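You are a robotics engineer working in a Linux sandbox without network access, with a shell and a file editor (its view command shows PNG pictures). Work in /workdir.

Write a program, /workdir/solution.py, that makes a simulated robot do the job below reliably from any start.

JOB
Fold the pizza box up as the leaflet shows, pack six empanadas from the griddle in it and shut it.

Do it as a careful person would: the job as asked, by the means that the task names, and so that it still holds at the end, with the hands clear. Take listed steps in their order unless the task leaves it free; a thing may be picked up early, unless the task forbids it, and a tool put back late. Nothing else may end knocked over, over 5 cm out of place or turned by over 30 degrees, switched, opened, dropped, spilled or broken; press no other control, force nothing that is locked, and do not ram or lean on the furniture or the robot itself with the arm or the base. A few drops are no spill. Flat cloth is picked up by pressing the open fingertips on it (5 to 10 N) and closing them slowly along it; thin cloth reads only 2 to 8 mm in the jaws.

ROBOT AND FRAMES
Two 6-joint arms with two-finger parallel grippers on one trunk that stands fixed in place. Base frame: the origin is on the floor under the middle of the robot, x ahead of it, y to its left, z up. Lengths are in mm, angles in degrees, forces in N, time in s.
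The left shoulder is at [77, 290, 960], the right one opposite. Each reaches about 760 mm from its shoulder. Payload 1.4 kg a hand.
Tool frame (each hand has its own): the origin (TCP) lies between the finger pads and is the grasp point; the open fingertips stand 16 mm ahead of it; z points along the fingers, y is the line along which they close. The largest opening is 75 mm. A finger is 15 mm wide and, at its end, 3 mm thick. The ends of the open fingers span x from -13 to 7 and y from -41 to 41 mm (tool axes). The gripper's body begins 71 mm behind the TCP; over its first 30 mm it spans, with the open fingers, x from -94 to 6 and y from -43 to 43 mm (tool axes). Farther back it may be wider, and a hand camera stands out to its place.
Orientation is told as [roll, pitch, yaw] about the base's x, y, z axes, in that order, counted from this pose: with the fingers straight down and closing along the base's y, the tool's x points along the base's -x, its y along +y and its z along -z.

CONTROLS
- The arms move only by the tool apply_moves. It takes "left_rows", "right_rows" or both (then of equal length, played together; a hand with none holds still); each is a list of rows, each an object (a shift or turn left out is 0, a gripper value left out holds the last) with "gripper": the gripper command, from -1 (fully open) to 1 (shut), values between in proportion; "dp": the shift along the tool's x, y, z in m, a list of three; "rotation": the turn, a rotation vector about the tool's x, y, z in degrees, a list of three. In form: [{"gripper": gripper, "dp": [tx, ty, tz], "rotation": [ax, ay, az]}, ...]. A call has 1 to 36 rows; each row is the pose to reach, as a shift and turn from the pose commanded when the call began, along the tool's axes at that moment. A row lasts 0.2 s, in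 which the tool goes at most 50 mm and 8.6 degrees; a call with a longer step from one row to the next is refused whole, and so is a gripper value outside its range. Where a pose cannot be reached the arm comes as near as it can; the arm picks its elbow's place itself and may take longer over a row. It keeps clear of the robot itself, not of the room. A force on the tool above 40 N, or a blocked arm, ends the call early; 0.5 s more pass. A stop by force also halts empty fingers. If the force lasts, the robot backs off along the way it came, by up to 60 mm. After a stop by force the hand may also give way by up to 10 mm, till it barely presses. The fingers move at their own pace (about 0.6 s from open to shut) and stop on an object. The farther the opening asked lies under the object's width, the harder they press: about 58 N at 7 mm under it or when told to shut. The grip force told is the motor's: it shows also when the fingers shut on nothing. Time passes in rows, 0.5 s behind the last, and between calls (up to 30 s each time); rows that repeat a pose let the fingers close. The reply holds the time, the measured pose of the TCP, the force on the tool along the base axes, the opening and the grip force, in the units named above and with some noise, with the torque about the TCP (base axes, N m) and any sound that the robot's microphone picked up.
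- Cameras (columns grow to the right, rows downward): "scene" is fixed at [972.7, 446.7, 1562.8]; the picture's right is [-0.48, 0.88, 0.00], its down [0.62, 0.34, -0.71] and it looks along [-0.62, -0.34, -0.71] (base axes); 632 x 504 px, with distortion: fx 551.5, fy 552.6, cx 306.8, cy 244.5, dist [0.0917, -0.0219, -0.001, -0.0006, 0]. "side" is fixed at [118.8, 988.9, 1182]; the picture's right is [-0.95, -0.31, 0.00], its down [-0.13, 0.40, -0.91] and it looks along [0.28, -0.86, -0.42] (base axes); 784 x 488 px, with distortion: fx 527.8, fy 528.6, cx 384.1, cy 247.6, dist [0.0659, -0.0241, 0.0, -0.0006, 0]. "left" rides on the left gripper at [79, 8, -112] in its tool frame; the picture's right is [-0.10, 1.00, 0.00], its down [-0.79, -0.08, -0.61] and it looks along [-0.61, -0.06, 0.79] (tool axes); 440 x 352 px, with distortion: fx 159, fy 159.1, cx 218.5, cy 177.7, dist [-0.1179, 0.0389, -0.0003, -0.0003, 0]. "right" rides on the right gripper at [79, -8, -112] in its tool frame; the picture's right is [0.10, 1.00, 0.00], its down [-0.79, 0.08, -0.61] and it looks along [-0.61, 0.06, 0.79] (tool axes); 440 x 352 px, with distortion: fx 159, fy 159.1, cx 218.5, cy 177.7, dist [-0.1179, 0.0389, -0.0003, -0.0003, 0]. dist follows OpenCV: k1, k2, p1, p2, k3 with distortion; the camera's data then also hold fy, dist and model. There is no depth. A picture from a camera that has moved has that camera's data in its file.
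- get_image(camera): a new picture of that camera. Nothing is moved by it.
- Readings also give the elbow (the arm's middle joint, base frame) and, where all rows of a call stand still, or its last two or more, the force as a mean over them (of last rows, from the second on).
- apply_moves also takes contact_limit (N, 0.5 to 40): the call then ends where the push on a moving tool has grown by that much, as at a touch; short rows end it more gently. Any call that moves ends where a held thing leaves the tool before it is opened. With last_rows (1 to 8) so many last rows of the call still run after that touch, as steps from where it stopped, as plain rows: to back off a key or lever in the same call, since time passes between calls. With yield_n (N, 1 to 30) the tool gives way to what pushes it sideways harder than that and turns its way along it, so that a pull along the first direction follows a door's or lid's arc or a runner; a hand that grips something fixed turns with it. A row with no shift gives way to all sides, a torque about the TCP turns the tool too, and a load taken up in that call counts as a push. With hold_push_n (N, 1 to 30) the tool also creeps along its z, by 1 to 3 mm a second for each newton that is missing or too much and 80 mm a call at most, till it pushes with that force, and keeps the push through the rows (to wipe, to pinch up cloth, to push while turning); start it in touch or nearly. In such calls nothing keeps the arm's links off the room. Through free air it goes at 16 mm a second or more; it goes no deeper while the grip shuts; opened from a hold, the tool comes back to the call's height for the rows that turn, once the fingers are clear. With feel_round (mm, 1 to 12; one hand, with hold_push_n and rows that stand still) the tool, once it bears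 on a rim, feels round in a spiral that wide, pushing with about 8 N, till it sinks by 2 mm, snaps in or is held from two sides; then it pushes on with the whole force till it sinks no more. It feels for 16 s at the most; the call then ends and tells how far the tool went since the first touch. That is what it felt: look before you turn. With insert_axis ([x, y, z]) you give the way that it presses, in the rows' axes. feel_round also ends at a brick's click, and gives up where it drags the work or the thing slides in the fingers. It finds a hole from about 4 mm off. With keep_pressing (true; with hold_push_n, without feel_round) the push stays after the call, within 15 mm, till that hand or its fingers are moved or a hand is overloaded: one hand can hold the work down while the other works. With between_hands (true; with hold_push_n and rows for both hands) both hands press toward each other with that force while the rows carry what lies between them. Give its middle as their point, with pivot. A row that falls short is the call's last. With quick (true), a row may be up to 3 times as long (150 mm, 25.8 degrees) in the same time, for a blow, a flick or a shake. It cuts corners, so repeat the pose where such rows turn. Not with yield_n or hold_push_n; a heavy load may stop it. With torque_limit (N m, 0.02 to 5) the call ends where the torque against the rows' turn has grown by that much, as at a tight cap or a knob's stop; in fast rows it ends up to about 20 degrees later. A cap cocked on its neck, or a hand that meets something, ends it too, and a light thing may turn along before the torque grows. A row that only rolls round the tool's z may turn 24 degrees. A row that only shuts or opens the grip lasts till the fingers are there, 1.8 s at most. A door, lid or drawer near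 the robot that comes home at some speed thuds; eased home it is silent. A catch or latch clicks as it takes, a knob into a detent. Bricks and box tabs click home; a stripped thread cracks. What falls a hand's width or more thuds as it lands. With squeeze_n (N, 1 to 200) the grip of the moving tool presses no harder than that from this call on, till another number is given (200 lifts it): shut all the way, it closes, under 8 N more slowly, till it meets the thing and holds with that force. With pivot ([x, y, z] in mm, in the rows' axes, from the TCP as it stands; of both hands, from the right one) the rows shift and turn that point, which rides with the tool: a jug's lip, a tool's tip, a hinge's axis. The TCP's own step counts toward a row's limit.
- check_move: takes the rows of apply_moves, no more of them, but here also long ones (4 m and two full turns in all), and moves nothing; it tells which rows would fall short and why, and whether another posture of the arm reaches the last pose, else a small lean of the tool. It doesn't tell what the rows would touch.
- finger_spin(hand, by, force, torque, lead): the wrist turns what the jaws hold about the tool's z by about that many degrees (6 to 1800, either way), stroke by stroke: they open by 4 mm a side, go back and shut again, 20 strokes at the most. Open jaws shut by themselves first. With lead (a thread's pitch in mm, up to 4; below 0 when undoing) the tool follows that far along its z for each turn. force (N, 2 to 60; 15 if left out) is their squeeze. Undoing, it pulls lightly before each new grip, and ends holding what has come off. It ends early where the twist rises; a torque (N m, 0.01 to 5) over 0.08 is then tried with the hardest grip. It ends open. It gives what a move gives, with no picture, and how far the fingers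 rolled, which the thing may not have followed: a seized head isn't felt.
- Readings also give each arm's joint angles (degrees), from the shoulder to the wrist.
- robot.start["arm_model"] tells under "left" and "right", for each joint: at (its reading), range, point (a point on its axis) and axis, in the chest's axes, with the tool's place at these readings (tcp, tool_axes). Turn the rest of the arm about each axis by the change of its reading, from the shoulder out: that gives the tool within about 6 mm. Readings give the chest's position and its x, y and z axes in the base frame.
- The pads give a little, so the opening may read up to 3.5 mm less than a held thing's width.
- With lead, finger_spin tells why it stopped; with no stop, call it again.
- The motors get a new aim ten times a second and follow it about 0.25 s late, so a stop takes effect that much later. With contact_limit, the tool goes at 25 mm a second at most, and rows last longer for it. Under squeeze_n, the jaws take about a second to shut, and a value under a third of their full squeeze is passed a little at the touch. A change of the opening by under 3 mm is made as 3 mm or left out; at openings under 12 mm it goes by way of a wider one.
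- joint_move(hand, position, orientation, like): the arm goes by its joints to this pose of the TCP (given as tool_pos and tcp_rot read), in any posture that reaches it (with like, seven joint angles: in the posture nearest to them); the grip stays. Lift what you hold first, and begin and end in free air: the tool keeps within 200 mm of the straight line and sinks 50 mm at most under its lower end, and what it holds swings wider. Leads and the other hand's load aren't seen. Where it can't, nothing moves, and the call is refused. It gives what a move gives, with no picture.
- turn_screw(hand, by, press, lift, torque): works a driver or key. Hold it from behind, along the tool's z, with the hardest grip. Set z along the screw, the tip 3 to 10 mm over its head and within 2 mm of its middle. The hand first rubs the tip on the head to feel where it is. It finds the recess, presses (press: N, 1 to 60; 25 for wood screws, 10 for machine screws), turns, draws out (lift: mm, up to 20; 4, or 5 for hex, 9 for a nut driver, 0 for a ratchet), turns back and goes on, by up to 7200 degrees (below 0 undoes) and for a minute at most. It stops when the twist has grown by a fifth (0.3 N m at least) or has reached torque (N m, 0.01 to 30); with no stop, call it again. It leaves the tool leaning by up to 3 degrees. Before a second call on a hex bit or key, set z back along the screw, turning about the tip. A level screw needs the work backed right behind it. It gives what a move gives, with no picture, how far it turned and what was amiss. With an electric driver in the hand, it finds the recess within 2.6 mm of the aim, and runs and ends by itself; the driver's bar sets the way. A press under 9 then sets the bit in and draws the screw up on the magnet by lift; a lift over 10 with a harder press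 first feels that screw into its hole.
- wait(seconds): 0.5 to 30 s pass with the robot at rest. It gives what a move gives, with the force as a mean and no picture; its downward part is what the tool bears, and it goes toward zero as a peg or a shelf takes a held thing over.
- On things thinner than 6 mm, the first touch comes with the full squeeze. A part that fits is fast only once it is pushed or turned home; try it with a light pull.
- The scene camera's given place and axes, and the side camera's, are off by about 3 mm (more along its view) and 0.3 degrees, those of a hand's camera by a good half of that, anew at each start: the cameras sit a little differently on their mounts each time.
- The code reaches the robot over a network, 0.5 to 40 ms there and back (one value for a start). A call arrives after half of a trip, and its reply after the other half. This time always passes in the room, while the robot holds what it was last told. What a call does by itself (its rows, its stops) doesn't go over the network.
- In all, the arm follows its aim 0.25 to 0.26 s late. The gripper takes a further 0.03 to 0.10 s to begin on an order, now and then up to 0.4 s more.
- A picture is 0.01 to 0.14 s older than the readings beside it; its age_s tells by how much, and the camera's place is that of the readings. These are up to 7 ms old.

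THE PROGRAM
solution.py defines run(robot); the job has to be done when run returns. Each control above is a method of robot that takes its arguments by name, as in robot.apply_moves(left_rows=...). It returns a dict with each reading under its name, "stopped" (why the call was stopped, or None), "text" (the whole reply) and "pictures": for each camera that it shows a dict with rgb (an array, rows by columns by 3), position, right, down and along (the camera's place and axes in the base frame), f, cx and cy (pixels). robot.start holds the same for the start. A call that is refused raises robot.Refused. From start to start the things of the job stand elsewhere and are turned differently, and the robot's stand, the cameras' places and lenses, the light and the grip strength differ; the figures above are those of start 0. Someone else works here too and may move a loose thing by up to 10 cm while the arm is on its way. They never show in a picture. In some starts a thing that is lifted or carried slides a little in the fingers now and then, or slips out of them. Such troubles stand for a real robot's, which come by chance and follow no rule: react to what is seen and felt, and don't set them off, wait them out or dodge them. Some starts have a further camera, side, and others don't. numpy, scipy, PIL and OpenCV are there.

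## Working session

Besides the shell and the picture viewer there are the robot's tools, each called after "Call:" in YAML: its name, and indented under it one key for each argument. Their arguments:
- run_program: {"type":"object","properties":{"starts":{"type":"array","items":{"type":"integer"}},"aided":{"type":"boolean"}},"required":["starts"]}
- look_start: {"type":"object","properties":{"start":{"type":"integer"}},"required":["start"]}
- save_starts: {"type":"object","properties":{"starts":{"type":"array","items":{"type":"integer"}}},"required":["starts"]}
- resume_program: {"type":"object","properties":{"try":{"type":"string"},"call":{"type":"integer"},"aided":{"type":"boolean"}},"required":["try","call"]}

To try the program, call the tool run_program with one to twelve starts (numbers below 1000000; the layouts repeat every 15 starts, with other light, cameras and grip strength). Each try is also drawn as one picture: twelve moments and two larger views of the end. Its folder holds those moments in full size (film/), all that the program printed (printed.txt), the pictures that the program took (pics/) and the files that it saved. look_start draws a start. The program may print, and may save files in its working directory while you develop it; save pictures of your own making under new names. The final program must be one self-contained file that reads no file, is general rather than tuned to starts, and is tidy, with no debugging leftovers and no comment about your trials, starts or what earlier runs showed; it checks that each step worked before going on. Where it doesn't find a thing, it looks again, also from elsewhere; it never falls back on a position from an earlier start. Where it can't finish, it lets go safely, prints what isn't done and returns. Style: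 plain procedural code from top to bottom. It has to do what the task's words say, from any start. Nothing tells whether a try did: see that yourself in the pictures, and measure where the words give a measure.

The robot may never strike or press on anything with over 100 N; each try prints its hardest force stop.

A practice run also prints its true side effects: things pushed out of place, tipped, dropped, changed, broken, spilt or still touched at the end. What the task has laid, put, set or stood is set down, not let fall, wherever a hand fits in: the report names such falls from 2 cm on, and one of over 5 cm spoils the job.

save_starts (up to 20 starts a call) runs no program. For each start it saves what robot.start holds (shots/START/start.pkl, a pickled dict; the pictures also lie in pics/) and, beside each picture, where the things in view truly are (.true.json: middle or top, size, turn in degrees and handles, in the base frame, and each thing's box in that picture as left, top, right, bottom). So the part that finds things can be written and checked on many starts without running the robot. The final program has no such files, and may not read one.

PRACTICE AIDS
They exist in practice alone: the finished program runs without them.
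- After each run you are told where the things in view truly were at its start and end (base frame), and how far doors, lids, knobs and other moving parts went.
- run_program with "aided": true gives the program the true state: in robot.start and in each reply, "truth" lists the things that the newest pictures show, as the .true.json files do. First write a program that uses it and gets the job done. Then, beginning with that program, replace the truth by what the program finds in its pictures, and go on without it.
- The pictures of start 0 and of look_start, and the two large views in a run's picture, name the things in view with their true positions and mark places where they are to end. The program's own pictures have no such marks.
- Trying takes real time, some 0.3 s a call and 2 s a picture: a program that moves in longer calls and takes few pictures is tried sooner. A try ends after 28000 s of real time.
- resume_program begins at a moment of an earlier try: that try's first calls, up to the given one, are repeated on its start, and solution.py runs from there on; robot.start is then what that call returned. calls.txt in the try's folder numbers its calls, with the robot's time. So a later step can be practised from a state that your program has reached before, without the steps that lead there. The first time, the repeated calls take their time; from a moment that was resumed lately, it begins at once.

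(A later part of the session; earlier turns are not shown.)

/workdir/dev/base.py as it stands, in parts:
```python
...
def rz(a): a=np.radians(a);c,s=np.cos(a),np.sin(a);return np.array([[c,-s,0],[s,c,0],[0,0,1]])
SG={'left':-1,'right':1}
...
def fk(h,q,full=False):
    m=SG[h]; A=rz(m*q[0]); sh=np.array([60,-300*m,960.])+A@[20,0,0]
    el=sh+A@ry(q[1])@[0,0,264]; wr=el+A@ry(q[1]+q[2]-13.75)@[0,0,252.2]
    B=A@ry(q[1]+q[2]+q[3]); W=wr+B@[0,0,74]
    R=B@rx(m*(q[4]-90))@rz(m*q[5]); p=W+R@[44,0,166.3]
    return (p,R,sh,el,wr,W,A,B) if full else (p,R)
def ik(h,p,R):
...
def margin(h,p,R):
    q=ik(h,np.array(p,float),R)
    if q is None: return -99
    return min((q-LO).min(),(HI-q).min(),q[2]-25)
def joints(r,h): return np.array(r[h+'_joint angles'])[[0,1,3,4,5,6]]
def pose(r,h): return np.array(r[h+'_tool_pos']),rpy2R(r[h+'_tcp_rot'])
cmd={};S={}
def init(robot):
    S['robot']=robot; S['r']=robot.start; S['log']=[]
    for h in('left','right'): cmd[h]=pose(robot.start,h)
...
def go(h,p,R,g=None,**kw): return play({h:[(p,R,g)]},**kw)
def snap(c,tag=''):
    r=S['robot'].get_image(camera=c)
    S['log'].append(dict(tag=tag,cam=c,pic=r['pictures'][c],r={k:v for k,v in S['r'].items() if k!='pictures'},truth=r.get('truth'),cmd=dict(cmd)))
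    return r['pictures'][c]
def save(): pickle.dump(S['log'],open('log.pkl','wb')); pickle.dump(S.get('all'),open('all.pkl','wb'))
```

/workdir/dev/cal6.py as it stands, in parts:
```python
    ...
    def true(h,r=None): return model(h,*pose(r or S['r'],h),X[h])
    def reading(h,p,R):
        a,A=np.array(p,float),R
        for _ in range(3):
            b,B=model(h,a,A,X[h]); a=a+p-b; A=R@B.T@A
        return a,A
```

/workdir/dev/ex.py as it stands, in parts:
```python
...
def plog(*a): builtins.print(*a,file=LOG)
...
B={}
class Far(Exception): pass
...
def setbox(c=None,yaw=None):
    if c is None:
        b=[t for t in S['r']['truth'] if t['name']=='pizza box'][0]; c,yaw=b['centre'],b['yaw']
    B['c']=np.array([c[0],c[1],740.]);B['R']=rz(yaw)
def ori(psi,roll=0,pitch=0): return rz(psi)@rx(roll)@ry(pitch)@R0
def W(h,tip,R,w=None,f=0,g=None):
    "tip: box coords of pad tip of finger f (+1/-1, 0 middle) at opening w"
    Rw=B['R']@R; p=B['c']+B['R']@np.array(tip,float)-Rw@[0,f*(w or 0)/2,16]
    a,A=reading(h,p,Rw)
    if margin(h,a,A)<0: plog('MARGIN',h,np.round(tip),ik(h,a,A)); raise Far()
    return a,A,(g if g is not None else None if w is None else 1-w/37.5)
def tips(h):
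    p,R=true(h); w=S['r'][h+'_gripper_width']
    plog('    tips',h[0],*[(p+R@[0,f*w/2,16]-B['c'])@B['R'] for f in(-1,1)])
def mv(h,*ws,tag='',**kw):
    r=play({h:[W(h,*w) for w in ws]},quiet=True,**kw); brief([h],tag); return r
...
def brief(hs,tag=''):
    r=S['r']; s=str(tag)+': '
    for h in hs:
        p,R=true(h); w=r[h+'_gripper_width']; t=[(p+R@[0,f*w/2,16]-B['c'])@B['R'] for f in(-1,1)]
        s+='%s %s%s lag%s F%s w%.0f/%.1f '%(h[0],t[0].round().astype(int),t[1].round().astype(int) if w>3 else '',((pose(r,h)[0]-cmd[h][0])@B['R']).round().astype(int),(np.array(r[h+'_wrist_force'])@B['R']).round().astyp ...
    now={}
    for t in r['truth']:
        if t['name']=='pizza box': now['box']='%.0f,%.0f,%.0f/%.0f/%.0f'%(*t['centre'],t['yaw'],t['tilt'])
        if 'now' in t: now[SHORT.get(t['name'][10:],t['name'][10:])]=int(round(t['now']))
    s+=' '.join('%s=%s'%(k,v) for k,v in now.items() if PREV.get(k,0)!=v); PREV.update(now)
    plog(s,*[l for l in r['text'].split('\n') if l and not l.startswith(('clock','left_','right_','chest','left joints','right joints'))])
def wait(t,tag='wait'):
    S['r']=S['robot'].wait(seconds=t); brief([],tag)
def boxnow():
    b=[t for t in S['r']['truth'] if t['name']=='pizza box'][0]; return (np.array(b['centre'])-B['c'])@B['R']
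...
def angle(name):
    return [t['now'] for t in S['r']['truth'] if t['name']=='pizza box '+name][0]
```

```bash
cd /workdir
cat >> dev/base.py <<'E'
KP=np.array([80,80,80,10,10,10.])
def jac(h,q):
    p,R,sh,el,wr,W,A,Bm=fk(h,q,True); m=SG[h]
    ax=[(np.array([60,-300*m,960.]),m*np.array([0,0,1.])),(sh,A[:,1]),(el,A[:,1]),(wr,A[:,1]),(W,m*Bm[:,0]),(W,m*R[:,2])]
    return np.array([np.r_[np.cross(a,(p-o)/1000),a] for o,a in ax]).T
def loaded(h,p,R,F,M):
    q=ik(h,p,R); return fk(h,q+np.degrees(jac(h,q).T@np.r_[F,M]/KP))
def wrench(h):
    q=ik(h,*pose(S['r'],h)); return np.linalg.solve(jac(h,q).T,KP*np.radians(ik(h,*cmd[h])-q))
E
python3 - <<'E'
s=open('/workdir/dev/ex.py').read()
s=s.replace("def W(h,tip,R,w=None,f=0,g=None):","def W(h,tip,R,w=None,f=0,g=None,F=None,F2=None):")
s=s.replace("""    a,A=reading(h,p,Rw)
""","""    a,A=reading(h,p,Rw)
    if margin(h,a,A)<0: plog('MARGIN',h,np.round(tip),ik(h,a,A)); raise Far()
    if F is not None:
        Fa=B['R']@np.array(F,float); Fb=B['R']@np.array(F2 if F2 is not None else [0,0,0],float)
        a,A=loaded(h,a,A,Fa+Fb,(np.cross(Rw@[0,f*(w or 0)/2,16],Fa)+np.cross(Rw@[0,-f*(w or 0)/2,16],Fb))/1000)
""")
s=s.replace("""s+='%s %s%s lag%s F%s w%.0f/%.1f '%(h[0],t[0].round().astype(int),t[1].round().astype(int) if w>3 else '',((pose(r,h)[0]-cmd[h][0])@B['R']).round().astype(int),(np.array(r[h+'_wrist_force'])@B['R']).round().astype(int),w,r[h+'_grasp_force'])""",
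"""s+='%s %s%s F%s w%.0f/%.1f '%(h[0],t[0].round().astype(int),t[1].round().astype(int) if w>3 else '',(wrench(h)[:3]@B['R']).round().astype(int),w,r[h+'_grasp_force'])""")
s=s.replace("not l.startswith(('clock',","not l.startswith(('stops so far','clock',")
open('/workdir/dev/ex.py','w').write(s)
E
cat > solution.py <<'E'
import sys; sys.path.insert(0,'/workdir/dev')
from ex import *
def trial(h,edge,psi,name,D,sq,pitch=0,A=0,rolls=(3,7,11,15,20,26,33,40)):
    plog('---',name,D,sq,pitch,A)
    e=np.array(edge,float); d3=rz(psi)@[0,1,0]; d=d3[:2]
    O=lambda a,p=pitch: ori(psi,a,p); Z=np.array([0,0,-1.])
    zt=6*abs(np.sin(np.radians(pitch)))
    mv(h,([*(e+8*d),60],O(-8),75,1),([*(e+8*d),12],O(-8),75,1),squeeze_n=sq); snap(h)
    mv(h,([*(e+8*d),zt],O(-8),75,1,None,2*Z),([*(e+1*d),zt],O(-8),75,1,None,2*Z-3*d3),step=5)
    p,R=true(h); o=((p+R@[0,37.5,16]-B['c'])@B['R'])[:2]; at=[*(o-75*d),zt+2]
    mv(h,(at,O(-2.3),75,-1,None,D*Z,3*Z-2*d3),step=8)
    mv(h,(at,O(-2.3),72,-1,0.0,D*Z,3*Z-A*d3))
    w=S['r'][h+'_gripper_width']
    for a in rolls:
        mv(h,(at,O(a),w,-1,0.,D*Z,-A*d3),turn=8,tag=a)
        w=S['r'][h+'_gripper_width']
        if w<45: break
    mv(h,(at,O(a),75,-1,None,5*Z),([*at[:2],70],O(a),75,-1),tag='open'); setbox()
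def run(robot):
    init(robot); setbox([408,156],8.3); h='left'
    for a in(((141,280),-90,'right lid wing',22,14,0,0),((153.3,60),-90,'right side',22,14,0,0),((0,390.3),0,'lid flap',22,14,0,0),((-141,280),90,'left lid wing',22,14,0,0)):
        try: trial(h,*a)
        except Far:
            p,R=pose(S['r'],h); go(h,[p[0],p[1],860],R,-1,quiet=True); setbox()
    save()
E
```

```text
(no output)
```

Call:
run_program:
  starts: [6]
  aided: true

```text
start 6: the program ran to its end; ended at 51 s after 36 calls; force stops 0; side effects: none; picture: runs/020_start6/film.png
truly, at the start (base frame, mm): pizza box middle [408.0, 156.0, 741.0], turned 8.0 degrees; empanada middle [358.0, -203.0, 757.0], turned -6.0 degrees; pizza box inside top [408.0, 158.0, 743.0], turned 8.0 degrees; empanada middle [460.0, -205.0, 757.0], turned 5.0 degrees; empanada middle [359.0, -125.0, 757.0], turned 3.0 degrees; empanada middle [563.0, -207.0, 757.0], turned -3.0 degrees; empanada middle [462.0, -127.0, 757.0], turned -4.0 degrees; empanada middle [565.0, -129.0, 757.0], turned 4.0 degrees; pizza box left side middle [283.0, 138.0, 741.0], turned to 0.0 degrees (shut 90.0, open 0.0); pizza box left front ear middle [301.0, 12.0, 741.0], turned to -0.0 degrees (shut 90.0, open 0.0); pizza box front wall middle [427.0, 30.0, 741.0], turned to -0.0 degrees (shut 90.0, open 0.0); pizza box wall top middle [431.0, 2.0, 741.0], turned to -0.0 degrees (shut 90.0, open 0.0); pizza box inner wall middle [435.0, -27.0, 741.0], turned to 0.0 degrees (shut 90.0, open 0.0); pizza box left back ear middle [265.0, 263.0, 741.0], turned to 0.0 degrees (shut 90.0, open 0.0); pizza box back wall middle [390.0, 282.0, 741.0], turned to -0.0 degrees (shut 90.0, open 0.0); griddle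 middle [461.0, -168.0, 745.0], turned -91.0 degrees
truly, at the end (base frame, mm): pizza box middle [415.0, 151.0, 742.0], turned 5.0 degrees; empanada middle [358.0, -203.0, 757.0], turned -6.0 degrees; pizza box inside top [414.0, 152.0, 743.0], turned 5.0 degrees; empanada middle [460.0, -205.0, 757.0], turned 5.0 degrees; empanada middle [359.0, -125.0, 757.0], turned 3.0 degrees; empanada middle [563.0, -207.0, 757.0], turned -3.0 degrees; empanada middle [462.0, -127.0, 757.0], turned -4.0 degrees; empanada middle [565.0, -129.0, 757.0], turned 4.0 degrees; pizza box left lid wing middle [274.0, 391.0, 743.0], turned to 3.6 degrees (shut 90.0, open 0.0); pizza box lid middle [391.0, 399.0, 741.0], turned to 0.0 degrees (shut 90.0, open 0.0); pizza box lid flap middle [380.0, 515.0, 748.0], turned to 18.0 degrees (shut 90.0, open 0.0); pizza box left back ear middle [276.0, 265.0, 742.0], turned to 0.0 degrees (shut 90.0, open 0.0); pizza box back wall middle [402.0, 277.0, 742.0], turned to -0.0 degrees (shut 90.0, open 0.0); pizza box right lid wing middle [507.0, 413.0, 745.0], turned to 11.1 degrees (shut 90.0, open 0.0); pizza box right back ear middle [529.0, 289.0, 742.0], turned to 0.0 degrees (shut 90.0, open 0.0); griddle middle [461.0, -168.0, 745.0], turned -91.0 degrees
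truly, parts that move: pizza box left side turns from 90 (shut) to 0 (open) degrees: 0 at the start, 0 to 0 on the way, 0 at the end; pizza box left front ear turns from 90 (shut) to 0 (open) degrees: -0 at the start, -0 to -0 on the way, -0 at the end; pizza box front wall turns from 90 (shut) to 0 (open) degrees: -0 at the start, -0 to -0 on the way, -0 at the end; pizza box wall top turns from 90 (shut) to 0 (open) degrees: -0 at the start, -0 to -0 on the way, -0 at the end; pizza box inner wall turns from 90 (shut) to 0 (open) degrees: 0 at the start, 0 to 0 on the way, 0 at the end; pizza box left back ear turns from 90 (shut) to 0 (open) degrees: 0 at the start, 0 to 0 on the way, 0 at the end; pizza box back wall turns from 90 (shut) to 0 (open) degrees: -0 at the start, -0.1 to -0 on the way, -0 at the end; pizza box right lid wing turns from 90 (shut) to 0 (open) degrees: 0 at the start, 0 to 29 on the way, 11.1 at the end
```

```bash
cd /workdir; cat runs/020*/log.txt
```

```text
--- right lid wing 22 14 0 0
: l [ 78 277  28][152 277  18] F[-12   0  -2] w75/0.0 box=408,156,741/8/0
: l [ 67 279  10][141 278  -1] F[-9  0 -2] w75/0.1 
: l [ 66 275  -1][141 276  -4] F[ -4   0 -24] w75/0.1 box=408,156,742/8/0
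: l [ 69 275  -1][139 275  -3] F[ -7   0 -24] w71/16.3 box=409,156,742/8/0
3: l [ 68 276   0][138 277   4] F[ -2   1 -21] w70/13.6 RW=10
7: l [ 68 275   0][137 276   9] F[  2   2 -21] w70/11.2 RW=17
11: l [ 66 275   0][134 276  13] F[ -4   1 -21] w69/15.8 RW=23
15: l [ 66 276   0][132 276  18] F[ -4   1 -21] w68/10.2 RW=29
20: l [ 67 275   0][111 276  14] F[  1   1 -21] w46/0.0 RW=11
26: l [ 63 274  -2][ 99 275  14] F[ -5   0 -20] w39/0.1 box=410,156,742/8/0
open: l [ 60 279  67][127 279 100] F[11  0  1] w75/0.1 box=408,155,742/8/0
--- right side 22 14 0 0
MARGIN left [161.  60.  60.] [ 12.4  79.   13.8  97.6  88.  -69.4]
--- lid flap 22 14 0 0
: l [  0 326  24][  1 400  14] F[ 1  1 -1] w75/0.0 
: l [  2 316  11][  1 390   0] F[-2 -4 -2] w75/0.0 
: l [  2 317   1][  2 392  -2] F[ -2  -3 -24] w75/0.1 
: l [  2 320   0][  2 389  -2] F[ -1  -2 -24] w69/11.7 box=408,156,742/8/0
3: l [  2 319   0][  2 388   4] F[ -6  -5 -21] w69/9.8 lid flap=8
7: l [  2 318   1][  2 386   9] F[ -2  -3 -21] w68/16.1 lid flap=15
11: l [  3 318   1][  2 385  13] F[ -1  -3 -21] w68/12.1 lid flap=21
15: l [  2 318   1][  2 382  17] F[  1  -2 -21] w66/11.1 lid flap=28
20: l [  3 319   1][  2 379  22] F[ -3  -3 -21] w64/9.2 lid flap=36
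26: l [  3 322   1][  3 372  26] F[  4  -1 -20] w56/6.2 box=409,153,742/8/0 lid flap=41
33: l [  4 323   0][  3 357  21] F[  5  -3 -19] w40/0.1 box=409,151,742/8/0 lid flap=18
open: l [ -1 316  65][ -1 379 106] F[-1  0  3] w75/0.0 
--- left lid wing 22 14 0 0
: l [-73 280  24][-148  281   14] F[-2  2 -3] w75/0.0 
: l [-48 289  18][-122  289    2] F[ 1  0 -2] w75/0.0 box=414,151,742/6/0
: l [-58 291   1][-133  291    0] F[ 12   0 -29] w75/0.0 box=415,151,742/5/0
: l [-59 290   1][-124  290    0] F[  7   0 -28] w65/0.2 
3: l [-59 291   1][-120  291    6] F[  8  -1 -24] w62/13.1 LW=9
7: l [-58 292   1][-119  291   10] F[  8  -2 -23] w62/10.9 LW=15
11: l [-58 292   1][-102  292   10] F[  1  -1 -21] w45/0.1 LW=4
15: l [-57 292   1][-94 292  11] F[  6  -1 -22] w38/0.0 
open: l [-50 291  67][-122  290   87] F[5 1 2] w75/0.1 
```

```bash
cd /workdir; cat > dev/fold.py <<'E'
from ex import *
Z=np.array([0,0,-1.])
def width(th,al,d,L):
    th,al=np.radians([th,al]); r=np.linspace(0,L,100)
    P=np.c_[d+r*np.cos(th)+1.5*np.sin(th),-1.5+r*np.sin(th)-1.5*np.cos(th)]
    y=P@[np.cos(al),np.sin(al)]; s=P@[-np.sin(al),np.cos(al)]
    return y[s>=min(1,s.max())].max()
def G(w): return 1-w/37.5
def crack(h,edge,psi,name,D=24,sq=17,pitch=0,top=24,turn=8):
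    plog('--- crack',name,D,sq,pitch)
    e=np.array(edge,float); d3=rz(psi)@[0,1,0]; d=d3[:2]
    O=lambda a,p=pitch: ori(psi,a,p)
    zt=6*abs(np.sin(np.radians(pitch)))
    mv(h,([*(e+8*d),60],O(-8),75,1),([*(e+8*d),12],O(-8),75,1),squeeze_n=sq); snap(h)
    mv(h,([*(e+8*d),zt],O(-8),75,1,None,2*Z),([*(e+2*d),zt],O(-8),75,1,None,2*Z-1.5*d3),step=5)
    p,R=true(h); o=((p+R@[0,37.5,16]-B['c'])@B['R'])[:2]; at=[*(o-75*d),zt+2]
    mv(h,(at,O(-2.3),75,-1,None,D*Z,3*Z-1*d3),step=8)
    mv(h,(at,O(-2.3),72,-1,0.0,D*Z,3*Z))
    w=S['r'][h+'_gripper_width']
    mv(h,(at,O(top),w-2,-1,0.,D*Z),turn=turn)
    mv(h,(at,O(top),75,-1,None,5*Z),([*at[:2],50],O(top),75,-1),tag='open'); setbox()
def fold(h,hinge,psi,name,L,ths,d=25,al=45,D=16,sq=16,pitch=0,hold=0):
    e=np.array(hinge,float); d3=rz(psi)@[0,1,0]; O=lambda a,p=pitch: ori(psi,a,p)
    zt=6*abs(np.sin(np.radians(pitch))); at=[*(e-d*d3[:2]),zt+2]; t0=angle(name)
    plog('--- fold',name,t0)
    mv(h,([*at[:2],60],O(0),75,-1),([*at[:2],12],O(0),75,-1),(at,O(0),75,-1,None,D*Z),step=12,squeeze_n=sq)
    s0=L*np.sin(np.radians(t0)); way=[]
    for a in np.linspace(0,al,7):
        th=a+np.degrees(np.arcsin(min(1,(s0+d*np.sin(np.radians(a)))/L))); w=width(th,a,d,L)
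        way.append((at,O(a),w,-1,G(w-5),D*Z))
    mv(h,way[0]); mv(h,*way[1:],turn=8,tag='th%.0f'%th)
    for t in ths:
        w0=S['r'][h+'_gripper_width']; w=width(t,al,d,L)
        mv(h,*[(at,O(al),x,-1,None,D*Z) for x in np.linspace(w0,w,5)[1:]],tag='th%.0f'%t)
        if hold: wait(hold)
        w1=min(75,w+35)
        mv(h,*[(at,O(al),x,-1,None,D*Z) for x in np.linspace(w,w1,4)[1:]],tag='rel')
    mv(h,(at,O(al),75,-1,None,5*Z)); up=ori(psi,al,pitch)@[0,0,-70]
    mv(h,(at+up,O(al),75,-1),tag='out'); snap(h); wait(3); setbox()
E
cat > solution.py <<'E'
import sys; sys.path.insert(0,'/workdir/dev')
from fold import *
def run(robot):
    init(robot); setbox([408,156],8.3); h='left'
    try:
        crack(h,(0,390.3),0,'lid flap')
        fold(h,(0,346),0,'lid flap',44.3,(100,120,140,150))
        crack(h,(141,270),-90,'right lid wing')
        fold(h,(97.1,270),-90,'right lid wing',44,(120,120,120),hold=5)
        crack(h,(153.3,75),-90,'right side',pitch=-15)
    except Far: pass
    save()
E
```

```text
(no output)
```

Call:
run_program:
  starts: [6]
  aided: true

```text
start 6: the program ran to its end; ended at 101 s after 52 calls; force stops 0; side effects: none; picture: runs/021_start6/film.png
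truly, at the start (base frame, mm): pizza box middle [408.0, 156.0, 741.0], turned 8.0 degrees; empanada middle [358.0, -203.0, 757.0], turned -6.0 degrees; pizza box inside top [408.0, 158.0, 743.0], turned 8.0 degrees; empanada middle [460.0, -205.0, 757.0], turned 5.0 degrees; empanada middle [359.0, -125.0, 757.0], turned 3.0 degrees; empanada middle [563.0, -207.0, 757.0], turned -3.0 degrees; empanada middle [462.0, -127.0, 757.0], turned -4.0 degrees; empanada middle [565.0, -129.0, 757.0], turned 4.0 degrees; pizza box left side middle [283.0, 138.0, 741.0], turned to 0.0 degrees (shut 90.0, open 0.0); pizza box left front ear middle [301.0, 12.0, 741.0], turned to -0.0 degrees (shut 90.0, open 0.0); pizza box front wall middle [427.0, 30.0, 741.0], turned to -0.0 degrees (shut 90.0, open 0.0); pizza box wall top middle [431.0, 2.0, 741.0], turned to -0.0 degrees (shut 90.0, open 0.0); pizza box inner wall middle [435.0, -27.0, 741.0], turned to 0.0 degrees (shut 90.0, open 0.0); pizza box left back ear middle [265.0, 263.0, 741.0], turned to 0.0 degrees (shut 90.0, open 0.0); pizza box back wall middle [390.0, 282.0, 741.0], turned to -0.0 degrees (shut 90.0, open 0.0); griddle middle [461.0, -168.0, 745.0], turned -91.0 degrees
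truly, at the end (base frame, mm): pizza box middle [409.0, 140.0, 741.0], turned 9.0 degrees; empanada middle [358.0, -203.0, 757.0], turned -6.0 degrees; pizza box inside top [408.0, 141.0, 743.0], turned 9.0 degrees; empanada middle [460.0, -205.0, 757.0], turned 5.0 degrees; empanada middle [359.0, -125.0, 757.0], turned 3.0 degrees; empanada middle [563.0, -207.0, 757.0], turned -3.0 degrees; empanada middle [462.0, -127.0, 757.0], turned -4.0 degrees; empanada middle [565.0, -129.0, 757.0], turned 4.0 degrees; pizza box right back ear middle [515.0, 284.0, 744.0], turned to 0.0 degrees (shut 90.0, open 0.0); pizza box right side middle [534.0, 159.0, 744.0], turned to 6.3 degrees (shut 90.0, open 0.0); pizza box back wall middle [390.0, 266.0, 741.0], turned to 0.0 degrees (shut 90.0, open 0.0); pizza box right lid wing middle [486.0, 407.0, 748.0], turned to 18.1 degrees (shut 90.0, open 0.0); pizza box lid middle [372.0, 386.0, 741.0], turned to -0.0 degrees (shut 90.0, open 0.0); pizza box right front ear middle [553.0, 33.0, 744.0], turned to 0.0 degrees (shut 90.0, open 0.0); pizza box front wall middle [427.0, 14.0, 742.0], turned to 0.0 degrees (shut 90.0, open 0.0); pizza box left back ear middle [264.0, 246.0, 742.0], turned to 0.0 degrees (shut 90.0, open 0.0)
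truly, parts that move: pizza box left side turns from 90 (shut) to 0 (open) degrees: 0 at the start, 0 to 0 on the way, 0 at the end; pizza box left front ear turns from 90 (shut) to 0 (open) degrees: -0 at the start, -0 to -0 on the way, -0 at the end; pizza box front wall turns from 90 (shut) to 0 (open) degrees: -0 at the start, -0 to -0 on the way, 0 at the end; pizza box wall top turns from 90 (shut) to 0 (open) degrees: -0 at the start, -0 to -0 on the way, -0 at the end; pizza box inner wall turns from 90 (shut) to 0 (open) degrees: 0 at the start, 0 to 0 on the way, 0 at the end; pizza box left back ear turns from 90 (shut) to 0 (open) degrees: 0 at the start, 0 to 0 on the way, 0 at the end; pizza box back wall turns from 90 (shut) to 0 (open) degrees: -0 at the start, -0.1 to -0 on the way, 0 at the end; pizza box lid flap turns from 90 (shut) to 0 (open) degrees: 0 at the start, 0 to 73.7 on the way, 35.4 at the end
```

```bash
cd /workdir; cat runs/021*/log.txt
```

```text
--- crack lid flap 24 17 0
: l [  2 324  26][  2 398  16] F[ 1  1 -2] w75/0.0 box=408,156,741/8/0
: l [  2 321  10][  2 395   0] F[-4 -4 -2] w75/0.1 
: l [  2 322   0][  2 397  -2] F[ -4  -3 -26] w75/0.1 box=408,156,742/8/0
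: l [  2 324   0][  2 389  -2] F[  2   1 -26] w65/16.4 box=408,157,742/8/0
: l [  2 325   1][  2 376  24] F[  4  -1 -23] w56/8.8 lid flap=39
open: l [  3 324  50][  3 392  82] F[-6 -1  0] w75/0.1 box=409,155,742/8/0 lid flap=15
--- fold lid flap 15.4
: l [  2 322   1][  2 397   2] F[  2   1 -16] w75/0.0 
: l [  2 323   1][  2 388   1] F[ -3  -1 -15] w66/0.1 box=409,156,742/8/0
th87: l [  3 325   0][  3 359  33] F[ -1  -3 -14] w46/4.3 box=409,153,742/8/0 lid flap=74
th100: l [  4 327   0][  3 356  30] F[ -2  -3 -14] w42/0.1 box=409,143,742/8/0 lid flap=62
rel: l [  4 327   1][  2 377  55] F[  1  -1 -13] w74/0.1 lid flap=36
th120: l [  5 326   0][  4 352  26] F[  7  -6 -16] w36/0.0 
rel: l [  4 328   0][  3 371  47] F[  1  -2 -12] w64/0.0 
th140: l [  5 326   0][  4 341  15] F[  2  -5 -15] w22/0.1 
rel: l [  5 326   0][  4 361  37] F[ -4   0 -11] w51/0.1 
th150: l [  5 326   0][  5 336  10] F[  1  -5 -15] w13/0.2 
rel: l [  5 327   0][  4 359  35] F[  2  -2 -12] w47/0.0 
: l [  4 328   2][  3 378  57] F[-2 -1 -1] w75/0.1 
out: l [ -2 272  48][ -1 324 101] F[-2  1  2] w75/0.1 box=409,142,742/8/0
wait: 
--- crack right lid wing 24 17 0
: l [ 76 270  27][151 270  17] F[13  1 -1] w75/0.1 
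: l [ 72 269   9][146 269  -1] F[-14   0  -2] w75/0.1 
: l [ 71 266  -1][146 266  -4] F[ -6   0 -26] w75/0.1 
: l [ 73 264  -1][139 265  -3] F[  2   1 -26] w66/16.2 
: l [ 68 265  -2][105 265  12] F[  0   2 -23] w39/0.0 box=410,142,742/8/0 RW=7
open: l [ 70 268  48][139 268  78] F[-4  1  1] w75/0.0 box=410,141,742/8/0
--- fold right lid wing 6.9
: l [ 70 267   0][145 268   0] F[  4   0 -16] w75/1.0 
: l [ 73 267   1][138 268   1] F[  3   0 -16] w65/10.7 RW=8
th76: l [ 68 267  -2][105 267  34] F[  0   3 -15] w52/0.2 RW=18
th120: l [ 66 266  -3][ 90 267  19] F[  0   1 -17] w32/0.0 
wait: 
rel: l [ 69 267  -2][114 267  43] F[  1   0 -15] w64/0.1 
STOPPED stopped in row 4 (left hand): the arm was blocked (hand on something outside); the commanded pose is now the measured one
th120: l [ 76 268   6][ 96 267  27] F[0 0 0] w29/0.1  stopped in row 4 (left hand): the arm was blocked (hand on something outside); the commanded pose is now the measured one
wait: 
rel: l [ 65 266  -2][112 266  41] F[  0  -1 -22] w64/0.1 box=409,141,742/8/0 lid flap=35
th120: l [ 64 265  -4][ 87 265  18] F[  2   0 -22] w32/0.1 box=410,140,742/8/0
wait: 
rel: l [ 66 264  -2][112 264  41] F[  3   0 -19] w63/0.1 
: l [ 70 266   1][123 266  53] F[ 1  0 -8] w75/0.0 
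out: l [ 21 267  46][ 76 268  97] F[-12   0   1] w75/0.0 box=408,140,742/8/0
wait: 
--- crack right side 24 17 -15
: l [83 73 22][157  73   9] F[-85  18  -4] w75/0.0 
: l [79 74 13][153  74   1] F[-55  11  -4] w75/0.3 
: l [77 77  0][151  76  -3] F[-13   3 -26] w74/0.0 box=408,140,741/8/0
: l [80 75  1][150  75  -2] F[-13   3 -26] w70/13.5 box=409,140,741/8/0
: l [73 76 -1][122  76  18] F[ -9   2 -23] w52/0.0 box=410,140,741/8/0 RS=6
open: l [74 72 42][143  72  70] F[-20   6   2] w75/0.1 box=409,140,741/9/0
```

```bash
cd /workdir; ls runs/021*/film runs/021*/pics; cat runs/021*/calls.txt | head -14
```

```text
runs/021_start6/film:
00_0s.png
01_6s.png
02_19s.png
03_24s.png
04_30s.png
05_43s.png
06_49s.png
07_64s.png
08_73s.png
09_82s.png
10_96s.png
11_101s.png

runs/021_start6/pics:
000_left.json
000_left.png
000_right.json
000_right.png
000_scene.json
000_scene.png
000_side.json
000_side.png
002_left.json
002_left.png
026_left.json
026_left.png
030_left.json
030_left.png
056_left.json
056_left.png
060_left.json
060_left.png
1 4.0 s apply_moves
2 4.1 s get_image
3 6.0 s apply_moves
4 8.0 s apply_moves
5 9.3 s apply_moves
6 11.0 s apply_moves
7 12.3 s apply_moves
8 15.5 s apply_moves
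9 16.8 s apply_moves
10 18.5 s apply_moves
11 20.4 s apply_moves
12 21.6 s apply_moves
13 23.5 s apply_moves
14 24.7 s apply_moves
```

View /workdir/runs/021_start6/film.png

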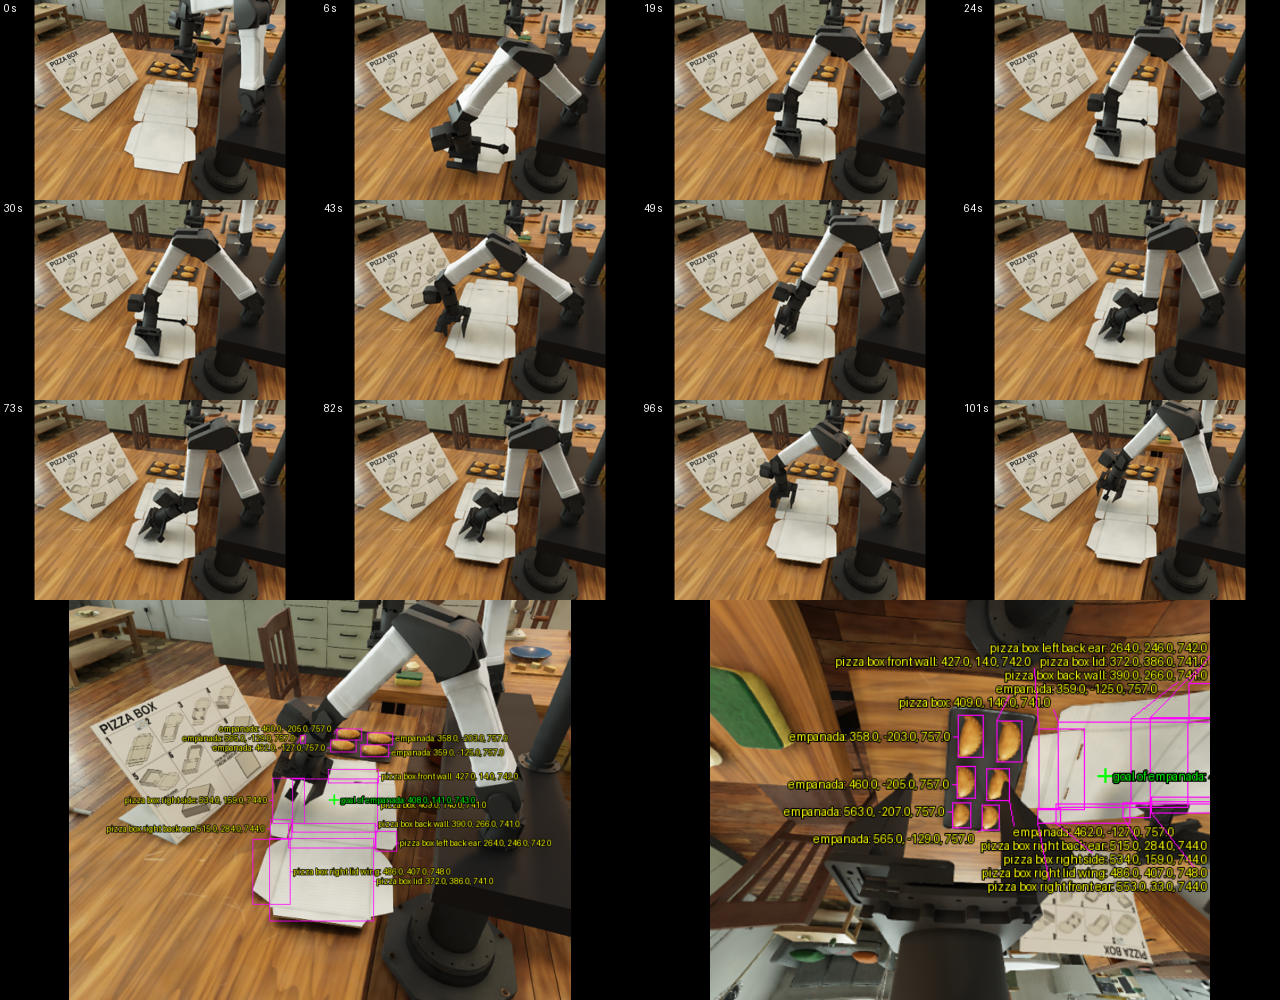

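```bash
cd /workdir; python3 - <<'E'
import sys; sys.path.insert(0,'dev')
from base import *
A=pickle.load(open('runs/021_start6/all.pkl','rb'))
for c,r in A[6:13]:
    print(r['clock'],r['left_tool_pos'],r['left_tcp_rot'],r['left_wrist_force'],r['left_torque'],r['left_gripper_width'],r['left_grasp_force'],joints(r,'left'),ik('left',*c['left'])-joints(r,'left'),[(t['centre'],t.get('tilt'),t.get('now')) for t in r['truth'] if t['name'] in('pizza box lid','pizza box lid flap')])
import cv2
ims=[cv2.imread('runs/021_start6/film/'+f) for f in('02_19s.png','08_73s.png')]
print(ims[0].shape)
cv2.imwrite('dev/out/a.png',np.hstack([cv2.resize(i[int(i.shape[0]*.35):int(i.shape[0]*.9),int(i.shape[1]*.3):int(i.shape[1]*.75)],None,fx=2.5,fy=2.5,interpolation=cv2.INTER_CUBIC) for i in ims]))
E
```

```text
15.5 [360.0, 507.0, 759.0] [0.8, 2.8, 8.3] [-2.8, 0.0, 13.5] [-0.55, -0.23, -0.08] 74.6 0.0 [-31.1  45.8  93.7  42.9  91.8 -22.8] [-0.2  3.7  1.4 -5.5  0.8  0.2] [([356.0, 518.0, 747.0], None, 15.4), ([373.0, 402.0, 741.0], None, -0.0)]
16.8 [360.5, 503.3, 758.9] [0.0, 2.8, 8.5] [-0.8, -0.1, 15.0] [-0.5, -0.14, 0.05] 65.6 0.1 [-31.   45.7  93.9  43.   91.  -22.4] [ 0.2  3.6  1.7 -5.7  1.3  0.2] [([356.0, 518.0, 747.0], None, 15.4), ([373.0, 403.0, 741.0], None, 0.0)]
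18.5 [367.5, 481.8, 771.8] [45.6, 1.6, 8.7] [-3.9, 2.0, 14.1] [-0.13, -0.04, 0.0] 46.4 4.3 [-10.9  45.1 106.   28.3 135.6  -3.2] [ 0.8  3.3  1.5 -2.9 -9.8  3.5] [([359.0, 501.0, 762.0], None, 73.7), ([373.0, 400.0, 741.0], None, -0.0)]
20.4 [368.4, 481.2, 770.1] [46.6, 1.2, 8.9] [-2.0, 4.5, 15.1] [-0.1, -0.1, -0.06] 42.2 0.1 [-10.5  45.7 105.8  28.1 136.6  -2.3] [  0.8   3.2   1.5  -2.7 -11.    3.1] [([360.0, 496.0, 760.0], None, 61.5), ([374.0, 390.0, 741.0], None, -0.0)]
21.6 [366.7, 491.0, 782.3] [48.3, 1.0, 8.7] [4.8, 1.6, 11.1] [0.0, -0.04, 0.05] 74.1 0.1 [-11.5  43.9 106.7  27.3 138.2  -4.2] [  0.1   3.    1.2  -1.6 -11.8   2.7] [([359.0, 503.0, 754.0], None, 35.5), ([374.0, 390.0, 741.0], None, -0.0)]
23.5 [369.0, 478.7, 768.3] [47.0, 0.5, 8.9] [2.5, 2.2, 13.4] [0.17, -0.02, 0.05] 36.5 0.0 [-10.   45.9 106.2  27.3 137.   -1.5] [  1.    3.9   0.8  -2.  -11.8   3.3] [([359.0, 503.0, 754.0], None, 35.5), ([375.0, 390.0, 741.0], None, -0.0)]
24.7 [367.1, 488.4, 778.4] [48.2, 1.0, 8.7] [-0.5, 1.0, 13.2] [0.03, -0.08, 0.08] 63.8 0.0 [-11.1  44.6 106.6  27.1 138.2  -3.6] [  0.2   3.    1.1  -1.5 -12.    2.8] [([359.0, 503.0, 754.0], None, 35.5), ([375.0, 390.0, 741.0], None, -0.0)]
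(400, 640, 3)
```

View /workdir/dev/out/a.png

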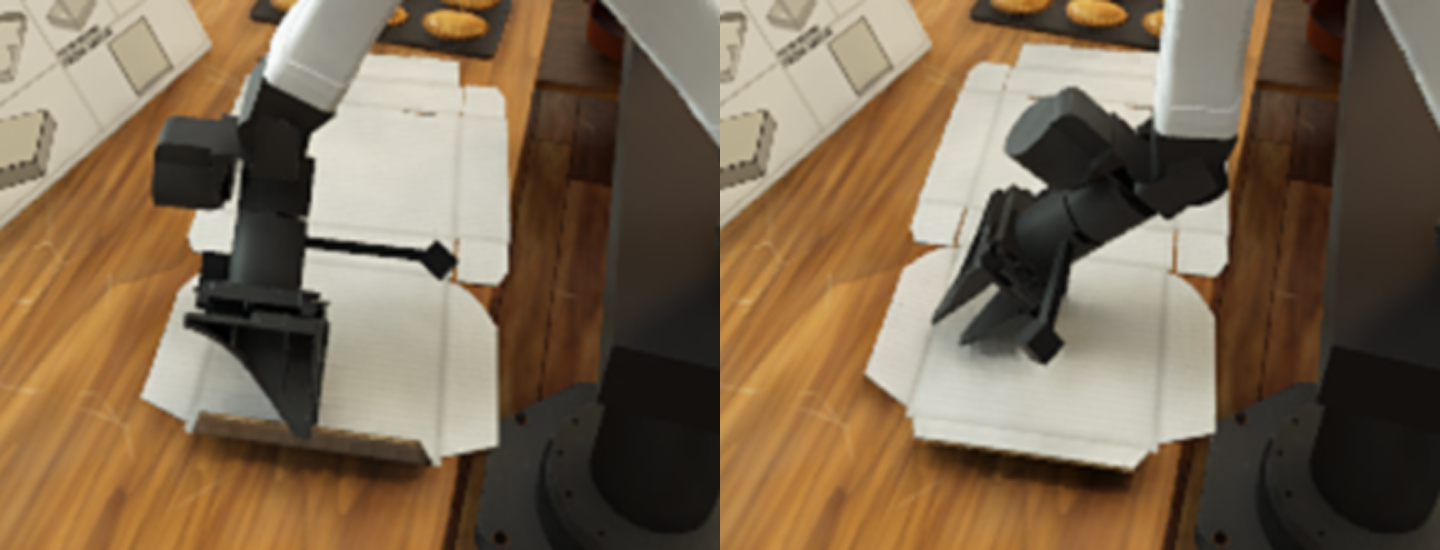

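```bash
cd /workdir
cat > solution.py <<'E'
import sys; sys.path.insert(0,'/workdir/dev')
from fold import *
def run(robot):
    init(robot); setbox([408,156],8.3); h='left'; V=np.array([0,1.,0])
    R=ori(0); at=[20,200,3]
    mv(h,([20,200,60],R,0),([20,200,12],R,0)); snap(h); mv(h,(at,R,0,0,None,20*Z),step=8)
    for f in(2,4,6,8,10,12):
        mv(h,(at,R,0,0,None,20*Z+f*V),step=8,tag=f)
        if boxnow()[1]>12: break
    mv(h,(at,R,0,0,None,20*Z),step=8); mv(h,([20,200,60],R,75)); setbox()
    g='right'; Q=ori(0,25)
    mv(g,([0,-80,80],Q,0),([0,-80,12],Q,0)); mv(g,([0,-80,3],Q,0,0,None,25*Z),step=8)
    for al in(4,20,45,-20):
        plog('--',al); R=ori(0,al); f=-1 if al>0 else 1; at=[0,270,3]
        mv(h,([0,270,50],R,40,f),([0,270,12],R,40,f)); mv(h,(at,R,40,f,None,10*Z),step=8)
        for F in(2,4,6,8,10):
            mv(h,(at,R,40,f,None,10*Z+F*V),step=8,tag=F)
            p,_=true(h)
            if ((p+_@[0,f*20,16]-B['c'])@B['R'])[1]>280: break
        mv(h,([0,280,50],R,40,f))
    save()
E
```

```text
(no output)
```

Call:
run_program:
  starts: [6]
  aided: true

```text
start 6: the program ran to its end; ended at 58 s after 45 calls; force stops 0; side effects: wj box is still touched; picture: runs/022_start6/film.png
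truly, at the start (base frame, mm): pizza box middle [408.0, 156.0, 741.0], turned 8.0 degrees; empanada middle [358.0, -203.0, 757.0], turned -6.0 degrees; pizza box inside top [408.0, 158.0, 743.0], turned 8.0 degrees; empanada middle [460.0, -205.0, 757.0], turned 5.0 degrees; empanada middle [359.0, -125.0, 757.0], turned 3.0 degrees; empanada middle [563.0, -207.0, 757.0], turned -3.0 degrees; empanada middle [462.0, -127.0, 757.0], turned -4.0 degrees; empanada middle [565.0, -129.0, 757.0], turned 4.0 degrees; pizza box left side middle [283.0, 138.0, 741.0], turned to 0.0 degrees (shut 90.0, open 0.0); pizza box left front ear middle [301.0, 12.0, 741.0], turned to -0.0 degrees (shut 90.0, open 0.0); pizza box front wall middle [427.0, 30.0, 741.0], turned to -0.0 degrees (shut 90.0, open 0.0); pizza box wall top middle [431.0, 2.0, 741.0], turned to -0.0 degrees (shut 90.0, open 0.0); pizza box inner wall middle [435.0, -27.0, 741.0], turned to 0.0 degrees (shut 90.0, open 0.0); pizza box left back ear middle [265.0, 263.0, 741.0], turned to 0.0 degrees (shut 90.0, open 0.0); pizza box back wall middle [390.0, 282.0, 741.0], turned to -0.0 degrees (shut 90.0, open 0.0); griddle middle [461.0, -168.0, 745.0], turned -91.0 degrees
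truly, at the end (base frame, mm): pizza box middle [409.0, 152.0, 741.0], turned 8.0 degrees; empanada middle [358.0, -203.0, 757.0], turned -6.0 degrees; pizza box inside top [409.0, 154.0, 743.0], turned 8.0 degrees; empanada middle [460.0, -205.0, 757.0], turned 5.0 degrees; empanada middle [359.0, -125.0, 757.0], turned 3.0 degrees; empanada middle [563.0, -207.0, 757.0], turned -3.0 degrees; empanada middle [462.0, -127.0, 757.0], turned -4.0 degrees; empanada middle [565.0, -129.0, 757.0], turned 4.0 degrees; pizza box front wall middle [427.0, 26.0, 742.0], turned to 0.0 degrees (shut 90.0, open 0.0); pizza box wall top middle [431.0, -3.0, 742.0], turned to 0.0 degrees (shut 90.0, open 0.0); pizza box lid middle [374.0, 399.0, 741.0], turned to 0.0 degrees (shut 90.0, open 0.0); pizza box inner wall middle [435.0, -31.0, 742.0], turned to 0.0 degrees (shut 90.0, open 0.0); pizza box lid flap middle [358.0, 515.0, 742.0], turned to 0.0 degrees (shut 90.0, open 0.0); pizza box left front ear middle [302.0, 8.0, 742.0], turned to 0.0 degrees (shut 90.0, open 0.0); pizza box right front ear middle [553.0, 43.0, 742.0], turned to 0.0 degrees (shut 90.0, open 0.0); pizza box left lid wing middle [258.0, 386.0, 742.0], turned to 0.1 degrees (shut 90.0, open 0.0)
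truly, parts that move: pizza box left side turns from 90 (shut) to 0 (open) degrees: 0 at the start, 0 to 0 on the way, 0 at the end; pizza box left front ear turns from 90 (shut) to 0 (open) degrees: -0 at the start, -0 to -0 on the way, 0 at the end; pizza box front wall turns from 90 (shut) to 0 (open) degrees: -0 at the start, -0 to -0 on the way, 0 at the end; pizza box wall top turns from 90 (shut) to 0 (open) degrees: -0 at the start, -0 to -0 on the way, 0 at the end; pizza box inner wall turns from 90 (shut) to 0 (open) degrees: 0 at the start, 0 to 0 on the way, 0 at the end; pizza box left back ear turns from 90 (shut) to 0 (open) degrees: 0 at the start, 0 to 0 on the way, 0 at the end; pizza box back wall turns from 90 (shut) to 0 (open) degrees: -0 at the start, -0 to -0 on the way, -0 at the end; pizza box lid turns from 90 (shut) to 0 (open) degrees: 0 at the start, 0 to 0 on the way, 0 at the end
```

```bash
cd /workdir; cat runs/022*/log.txt
```

```text
: l [ 22 198  17] F[ 3  1 -3] w0/43.5 box=408,156,741/8/0
: l [ 20 198   1] F[  8   1 -20] w0/43.6 box=408,156,742/8/0
2: l [ 19 199   1] F[ -4   3 -19] w0/43.1 
4: l [ 19 200   1] F[ -3   4 -19] w0/43.6 
6: l [ 19 201   1] F[  1   6 -19] w0/42.9 
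8: l [ 19 201   1] F[  2   8 -19] w0/43.2 
10: l [ 19 202   1] F[  3  10 -19] w0/43.4 box=408,157,742/8/0
12: l [ 20 217   1] F[  3   9 -19] w0/43.6 box=408,170,742/8/0
: l [ 21 211   1] F[ -2  -1 -19] w0/43.1 
: l [ 18 165  58][ 18 240  59] F[-2  0  0] w75/0.1 box=409,152,742/8/0
: r [  2 -83  17] F[16  8 -2] w0/44.3 
: r [ -6 -89   0] F[  6   3 -26] w0/44.5 box=409,152,741/8/0
-- 4
: l [  2 271  15][  2 311  18] F[-3 -1 -2] w40/0.0 
: l [  1 270   1][  1 309   4] F[ 1  0 -9] w40/0.1 
2: l [  1 272   2][  1 312   4] F[ 0  1 -9] w40/0.5 
4: l [  1 272   2][  1 312   5] F[ 0  3 -9] w40/1.8 
6: l [  0 273   1][  0 313   5] F[ 1  5 -9] w40/2.8 
8: l [  0 273   1][  0 314   5] F[ 2  7 -9] w41/2.7 
10: l [  0 280   2][  0 320   6] F[ 2  8 -9] w40/2.7 
: l [  0 279  49][  0 319  52] F[-5  0  0] w40/0.0 
-- 20
: l [  1 272  15][  1 309  29] F[ 0 -1 -2] w40/0.1 
: l [  0 266   1][  0 304  14] F[  0   0 -10] w40/0.0 
2: l [ -1 269   1][ -1 306  14] F[  0   1 -10] w40/0.1 
4: l [ -1 269   2][ -1 307  15] F[  1   3 -10] w40/0.1 
6: l [ -1 269   2][ -1 307  15] F[  0   5 -10] w40/1.1 
8: l [ -1 271   2][ -1 309  16] F[  1   7 -10] w40/2.1 
10: l [  1 290   3][  0 327  19] F[ 3  6 -7] w40/0.6 
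: l [ -1 280  48][ -1 317  62] F[0 1 1] w40/0.0 
-- 45
: l [  1 270  14][  0 298  42] F[ 3 -1 -2] w40/0.0 
: l [  1 264   1][  0 293  28] F[  3   0 -11] w40/0.1 
2: l [  1 266   1][  0 295  28] F[  1   2 -11] w40/0.0 
4: l [  1 267   1][  0 296  29] F[  2   3 -11] w40/0.0 
6: l [  1 267   2][  0 296  29] F[ -2   7 -10] w40/0.0 
8: l [  0 270   3][  0 298  30] F[ -2   8 -10] w40/0.1 
10: l [  1 281   3][  0 308  32] F[-3  6 -7] w40/0.2 
: l [ -1 281  47][ -1 309  76] F[-3  1  2] w40/0.1 
-- -20
: l [  1 233  28][  1 271  15] F[ 1  1 -2] w40/0.0 
: l [  2 235  15][  2 273   2] F[  0   0 -10] w40/0.0 
2: l [  2 237  15][  2 275   2] F[  1   2 -10] w40/0.0 
4: l [  2 238  15][  2 275   2] F[  0   3 -10] w39/0.1 
6: l [  1 239  14][  2 276   2] F[  0   5 -10] w39/0.1 
8: l [  1 239  15][  2 276   2] F[  0   6 -10] w39/0.0 
10: l [  1 241  14][  1 279   2] F[  1   8 -10] w39/0.2 
: l [ -1 240  61][ -1 278  48] F[3 3 1] w40/0.1 
```

```bash
cd /workdir
cat >> dev/fold.py <<'E'
def shift(h,at,d,psi=0):
    at=np.array([*at,3.]); d=np.array([*d,0.]); R=ori(psi); n=d/np.linalg.norm(d)
    mv(h,(at+[0,0,60],R,75),(at+[0,0,10],R,75),(at,R,75,0,None,8*Z),step=15)
    mv(h,(at+d,R,75,0,None,8*Z+4*n),step=10)
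    mv(h,(at+d,R,75,0,None,8*Z),(at+d+[0,0,70],R,75),step=15); snap(h); wait(.5); setbox()
E
cat > solution.py <<'E'
import sys; sys.path.insert(0,'/workdir/dev')
from fold import *
def run(robot):
    init(robot); setbox([408,156],8.3); h='left'; U=np.array([1.,0,0])
    shift(h,(0,80),(-30,10))
    for i in range(3):
        crack(h,(153.3,60),-90,'right side',pitch=-10,turn=5)
        if angle('right side')>14: break
    g='right'; Q=ori(0,35)
    mv(g,([-20,-60,80],Q,0),([-20,-60,12],Q,0)); mv(g,([-20,-60,3],Q,0,0,None,25*Z),step=8)
    t0=np.radians(angle('right side')); R=ori(-90,0,-10); v=60
    P=lambda t,r=52: np.array([101.5+r*np.cos(t),v,1.5+r*np.sin(t)])
    mv(h,([165,v,60],R,0),([165,v,2],R,0)); s0=P(t0)[2]-2
    for t in np.radians([25,35,45,55,65]):
        n=np.array([np.cos(t),0,np.sin(t)])
        mv(h,(P(t)+[7,0,-s0],R,0,0,None,-5*n+2*np.array([-n[2],0,n[0]])),step=5,tag=round(np.degrees(t)))
    for u in(120,110,100,90,80,70,60,50):
        mv(h,([u,v,30],R,0,0,None,-4*U),step=5,tag=u)
    mv(h,([140,v,40],R,0),step=8); mv(h,([140,v,100],R,0)); snap(h); wait(1)
    save()
E
```

```text
(no output)
```

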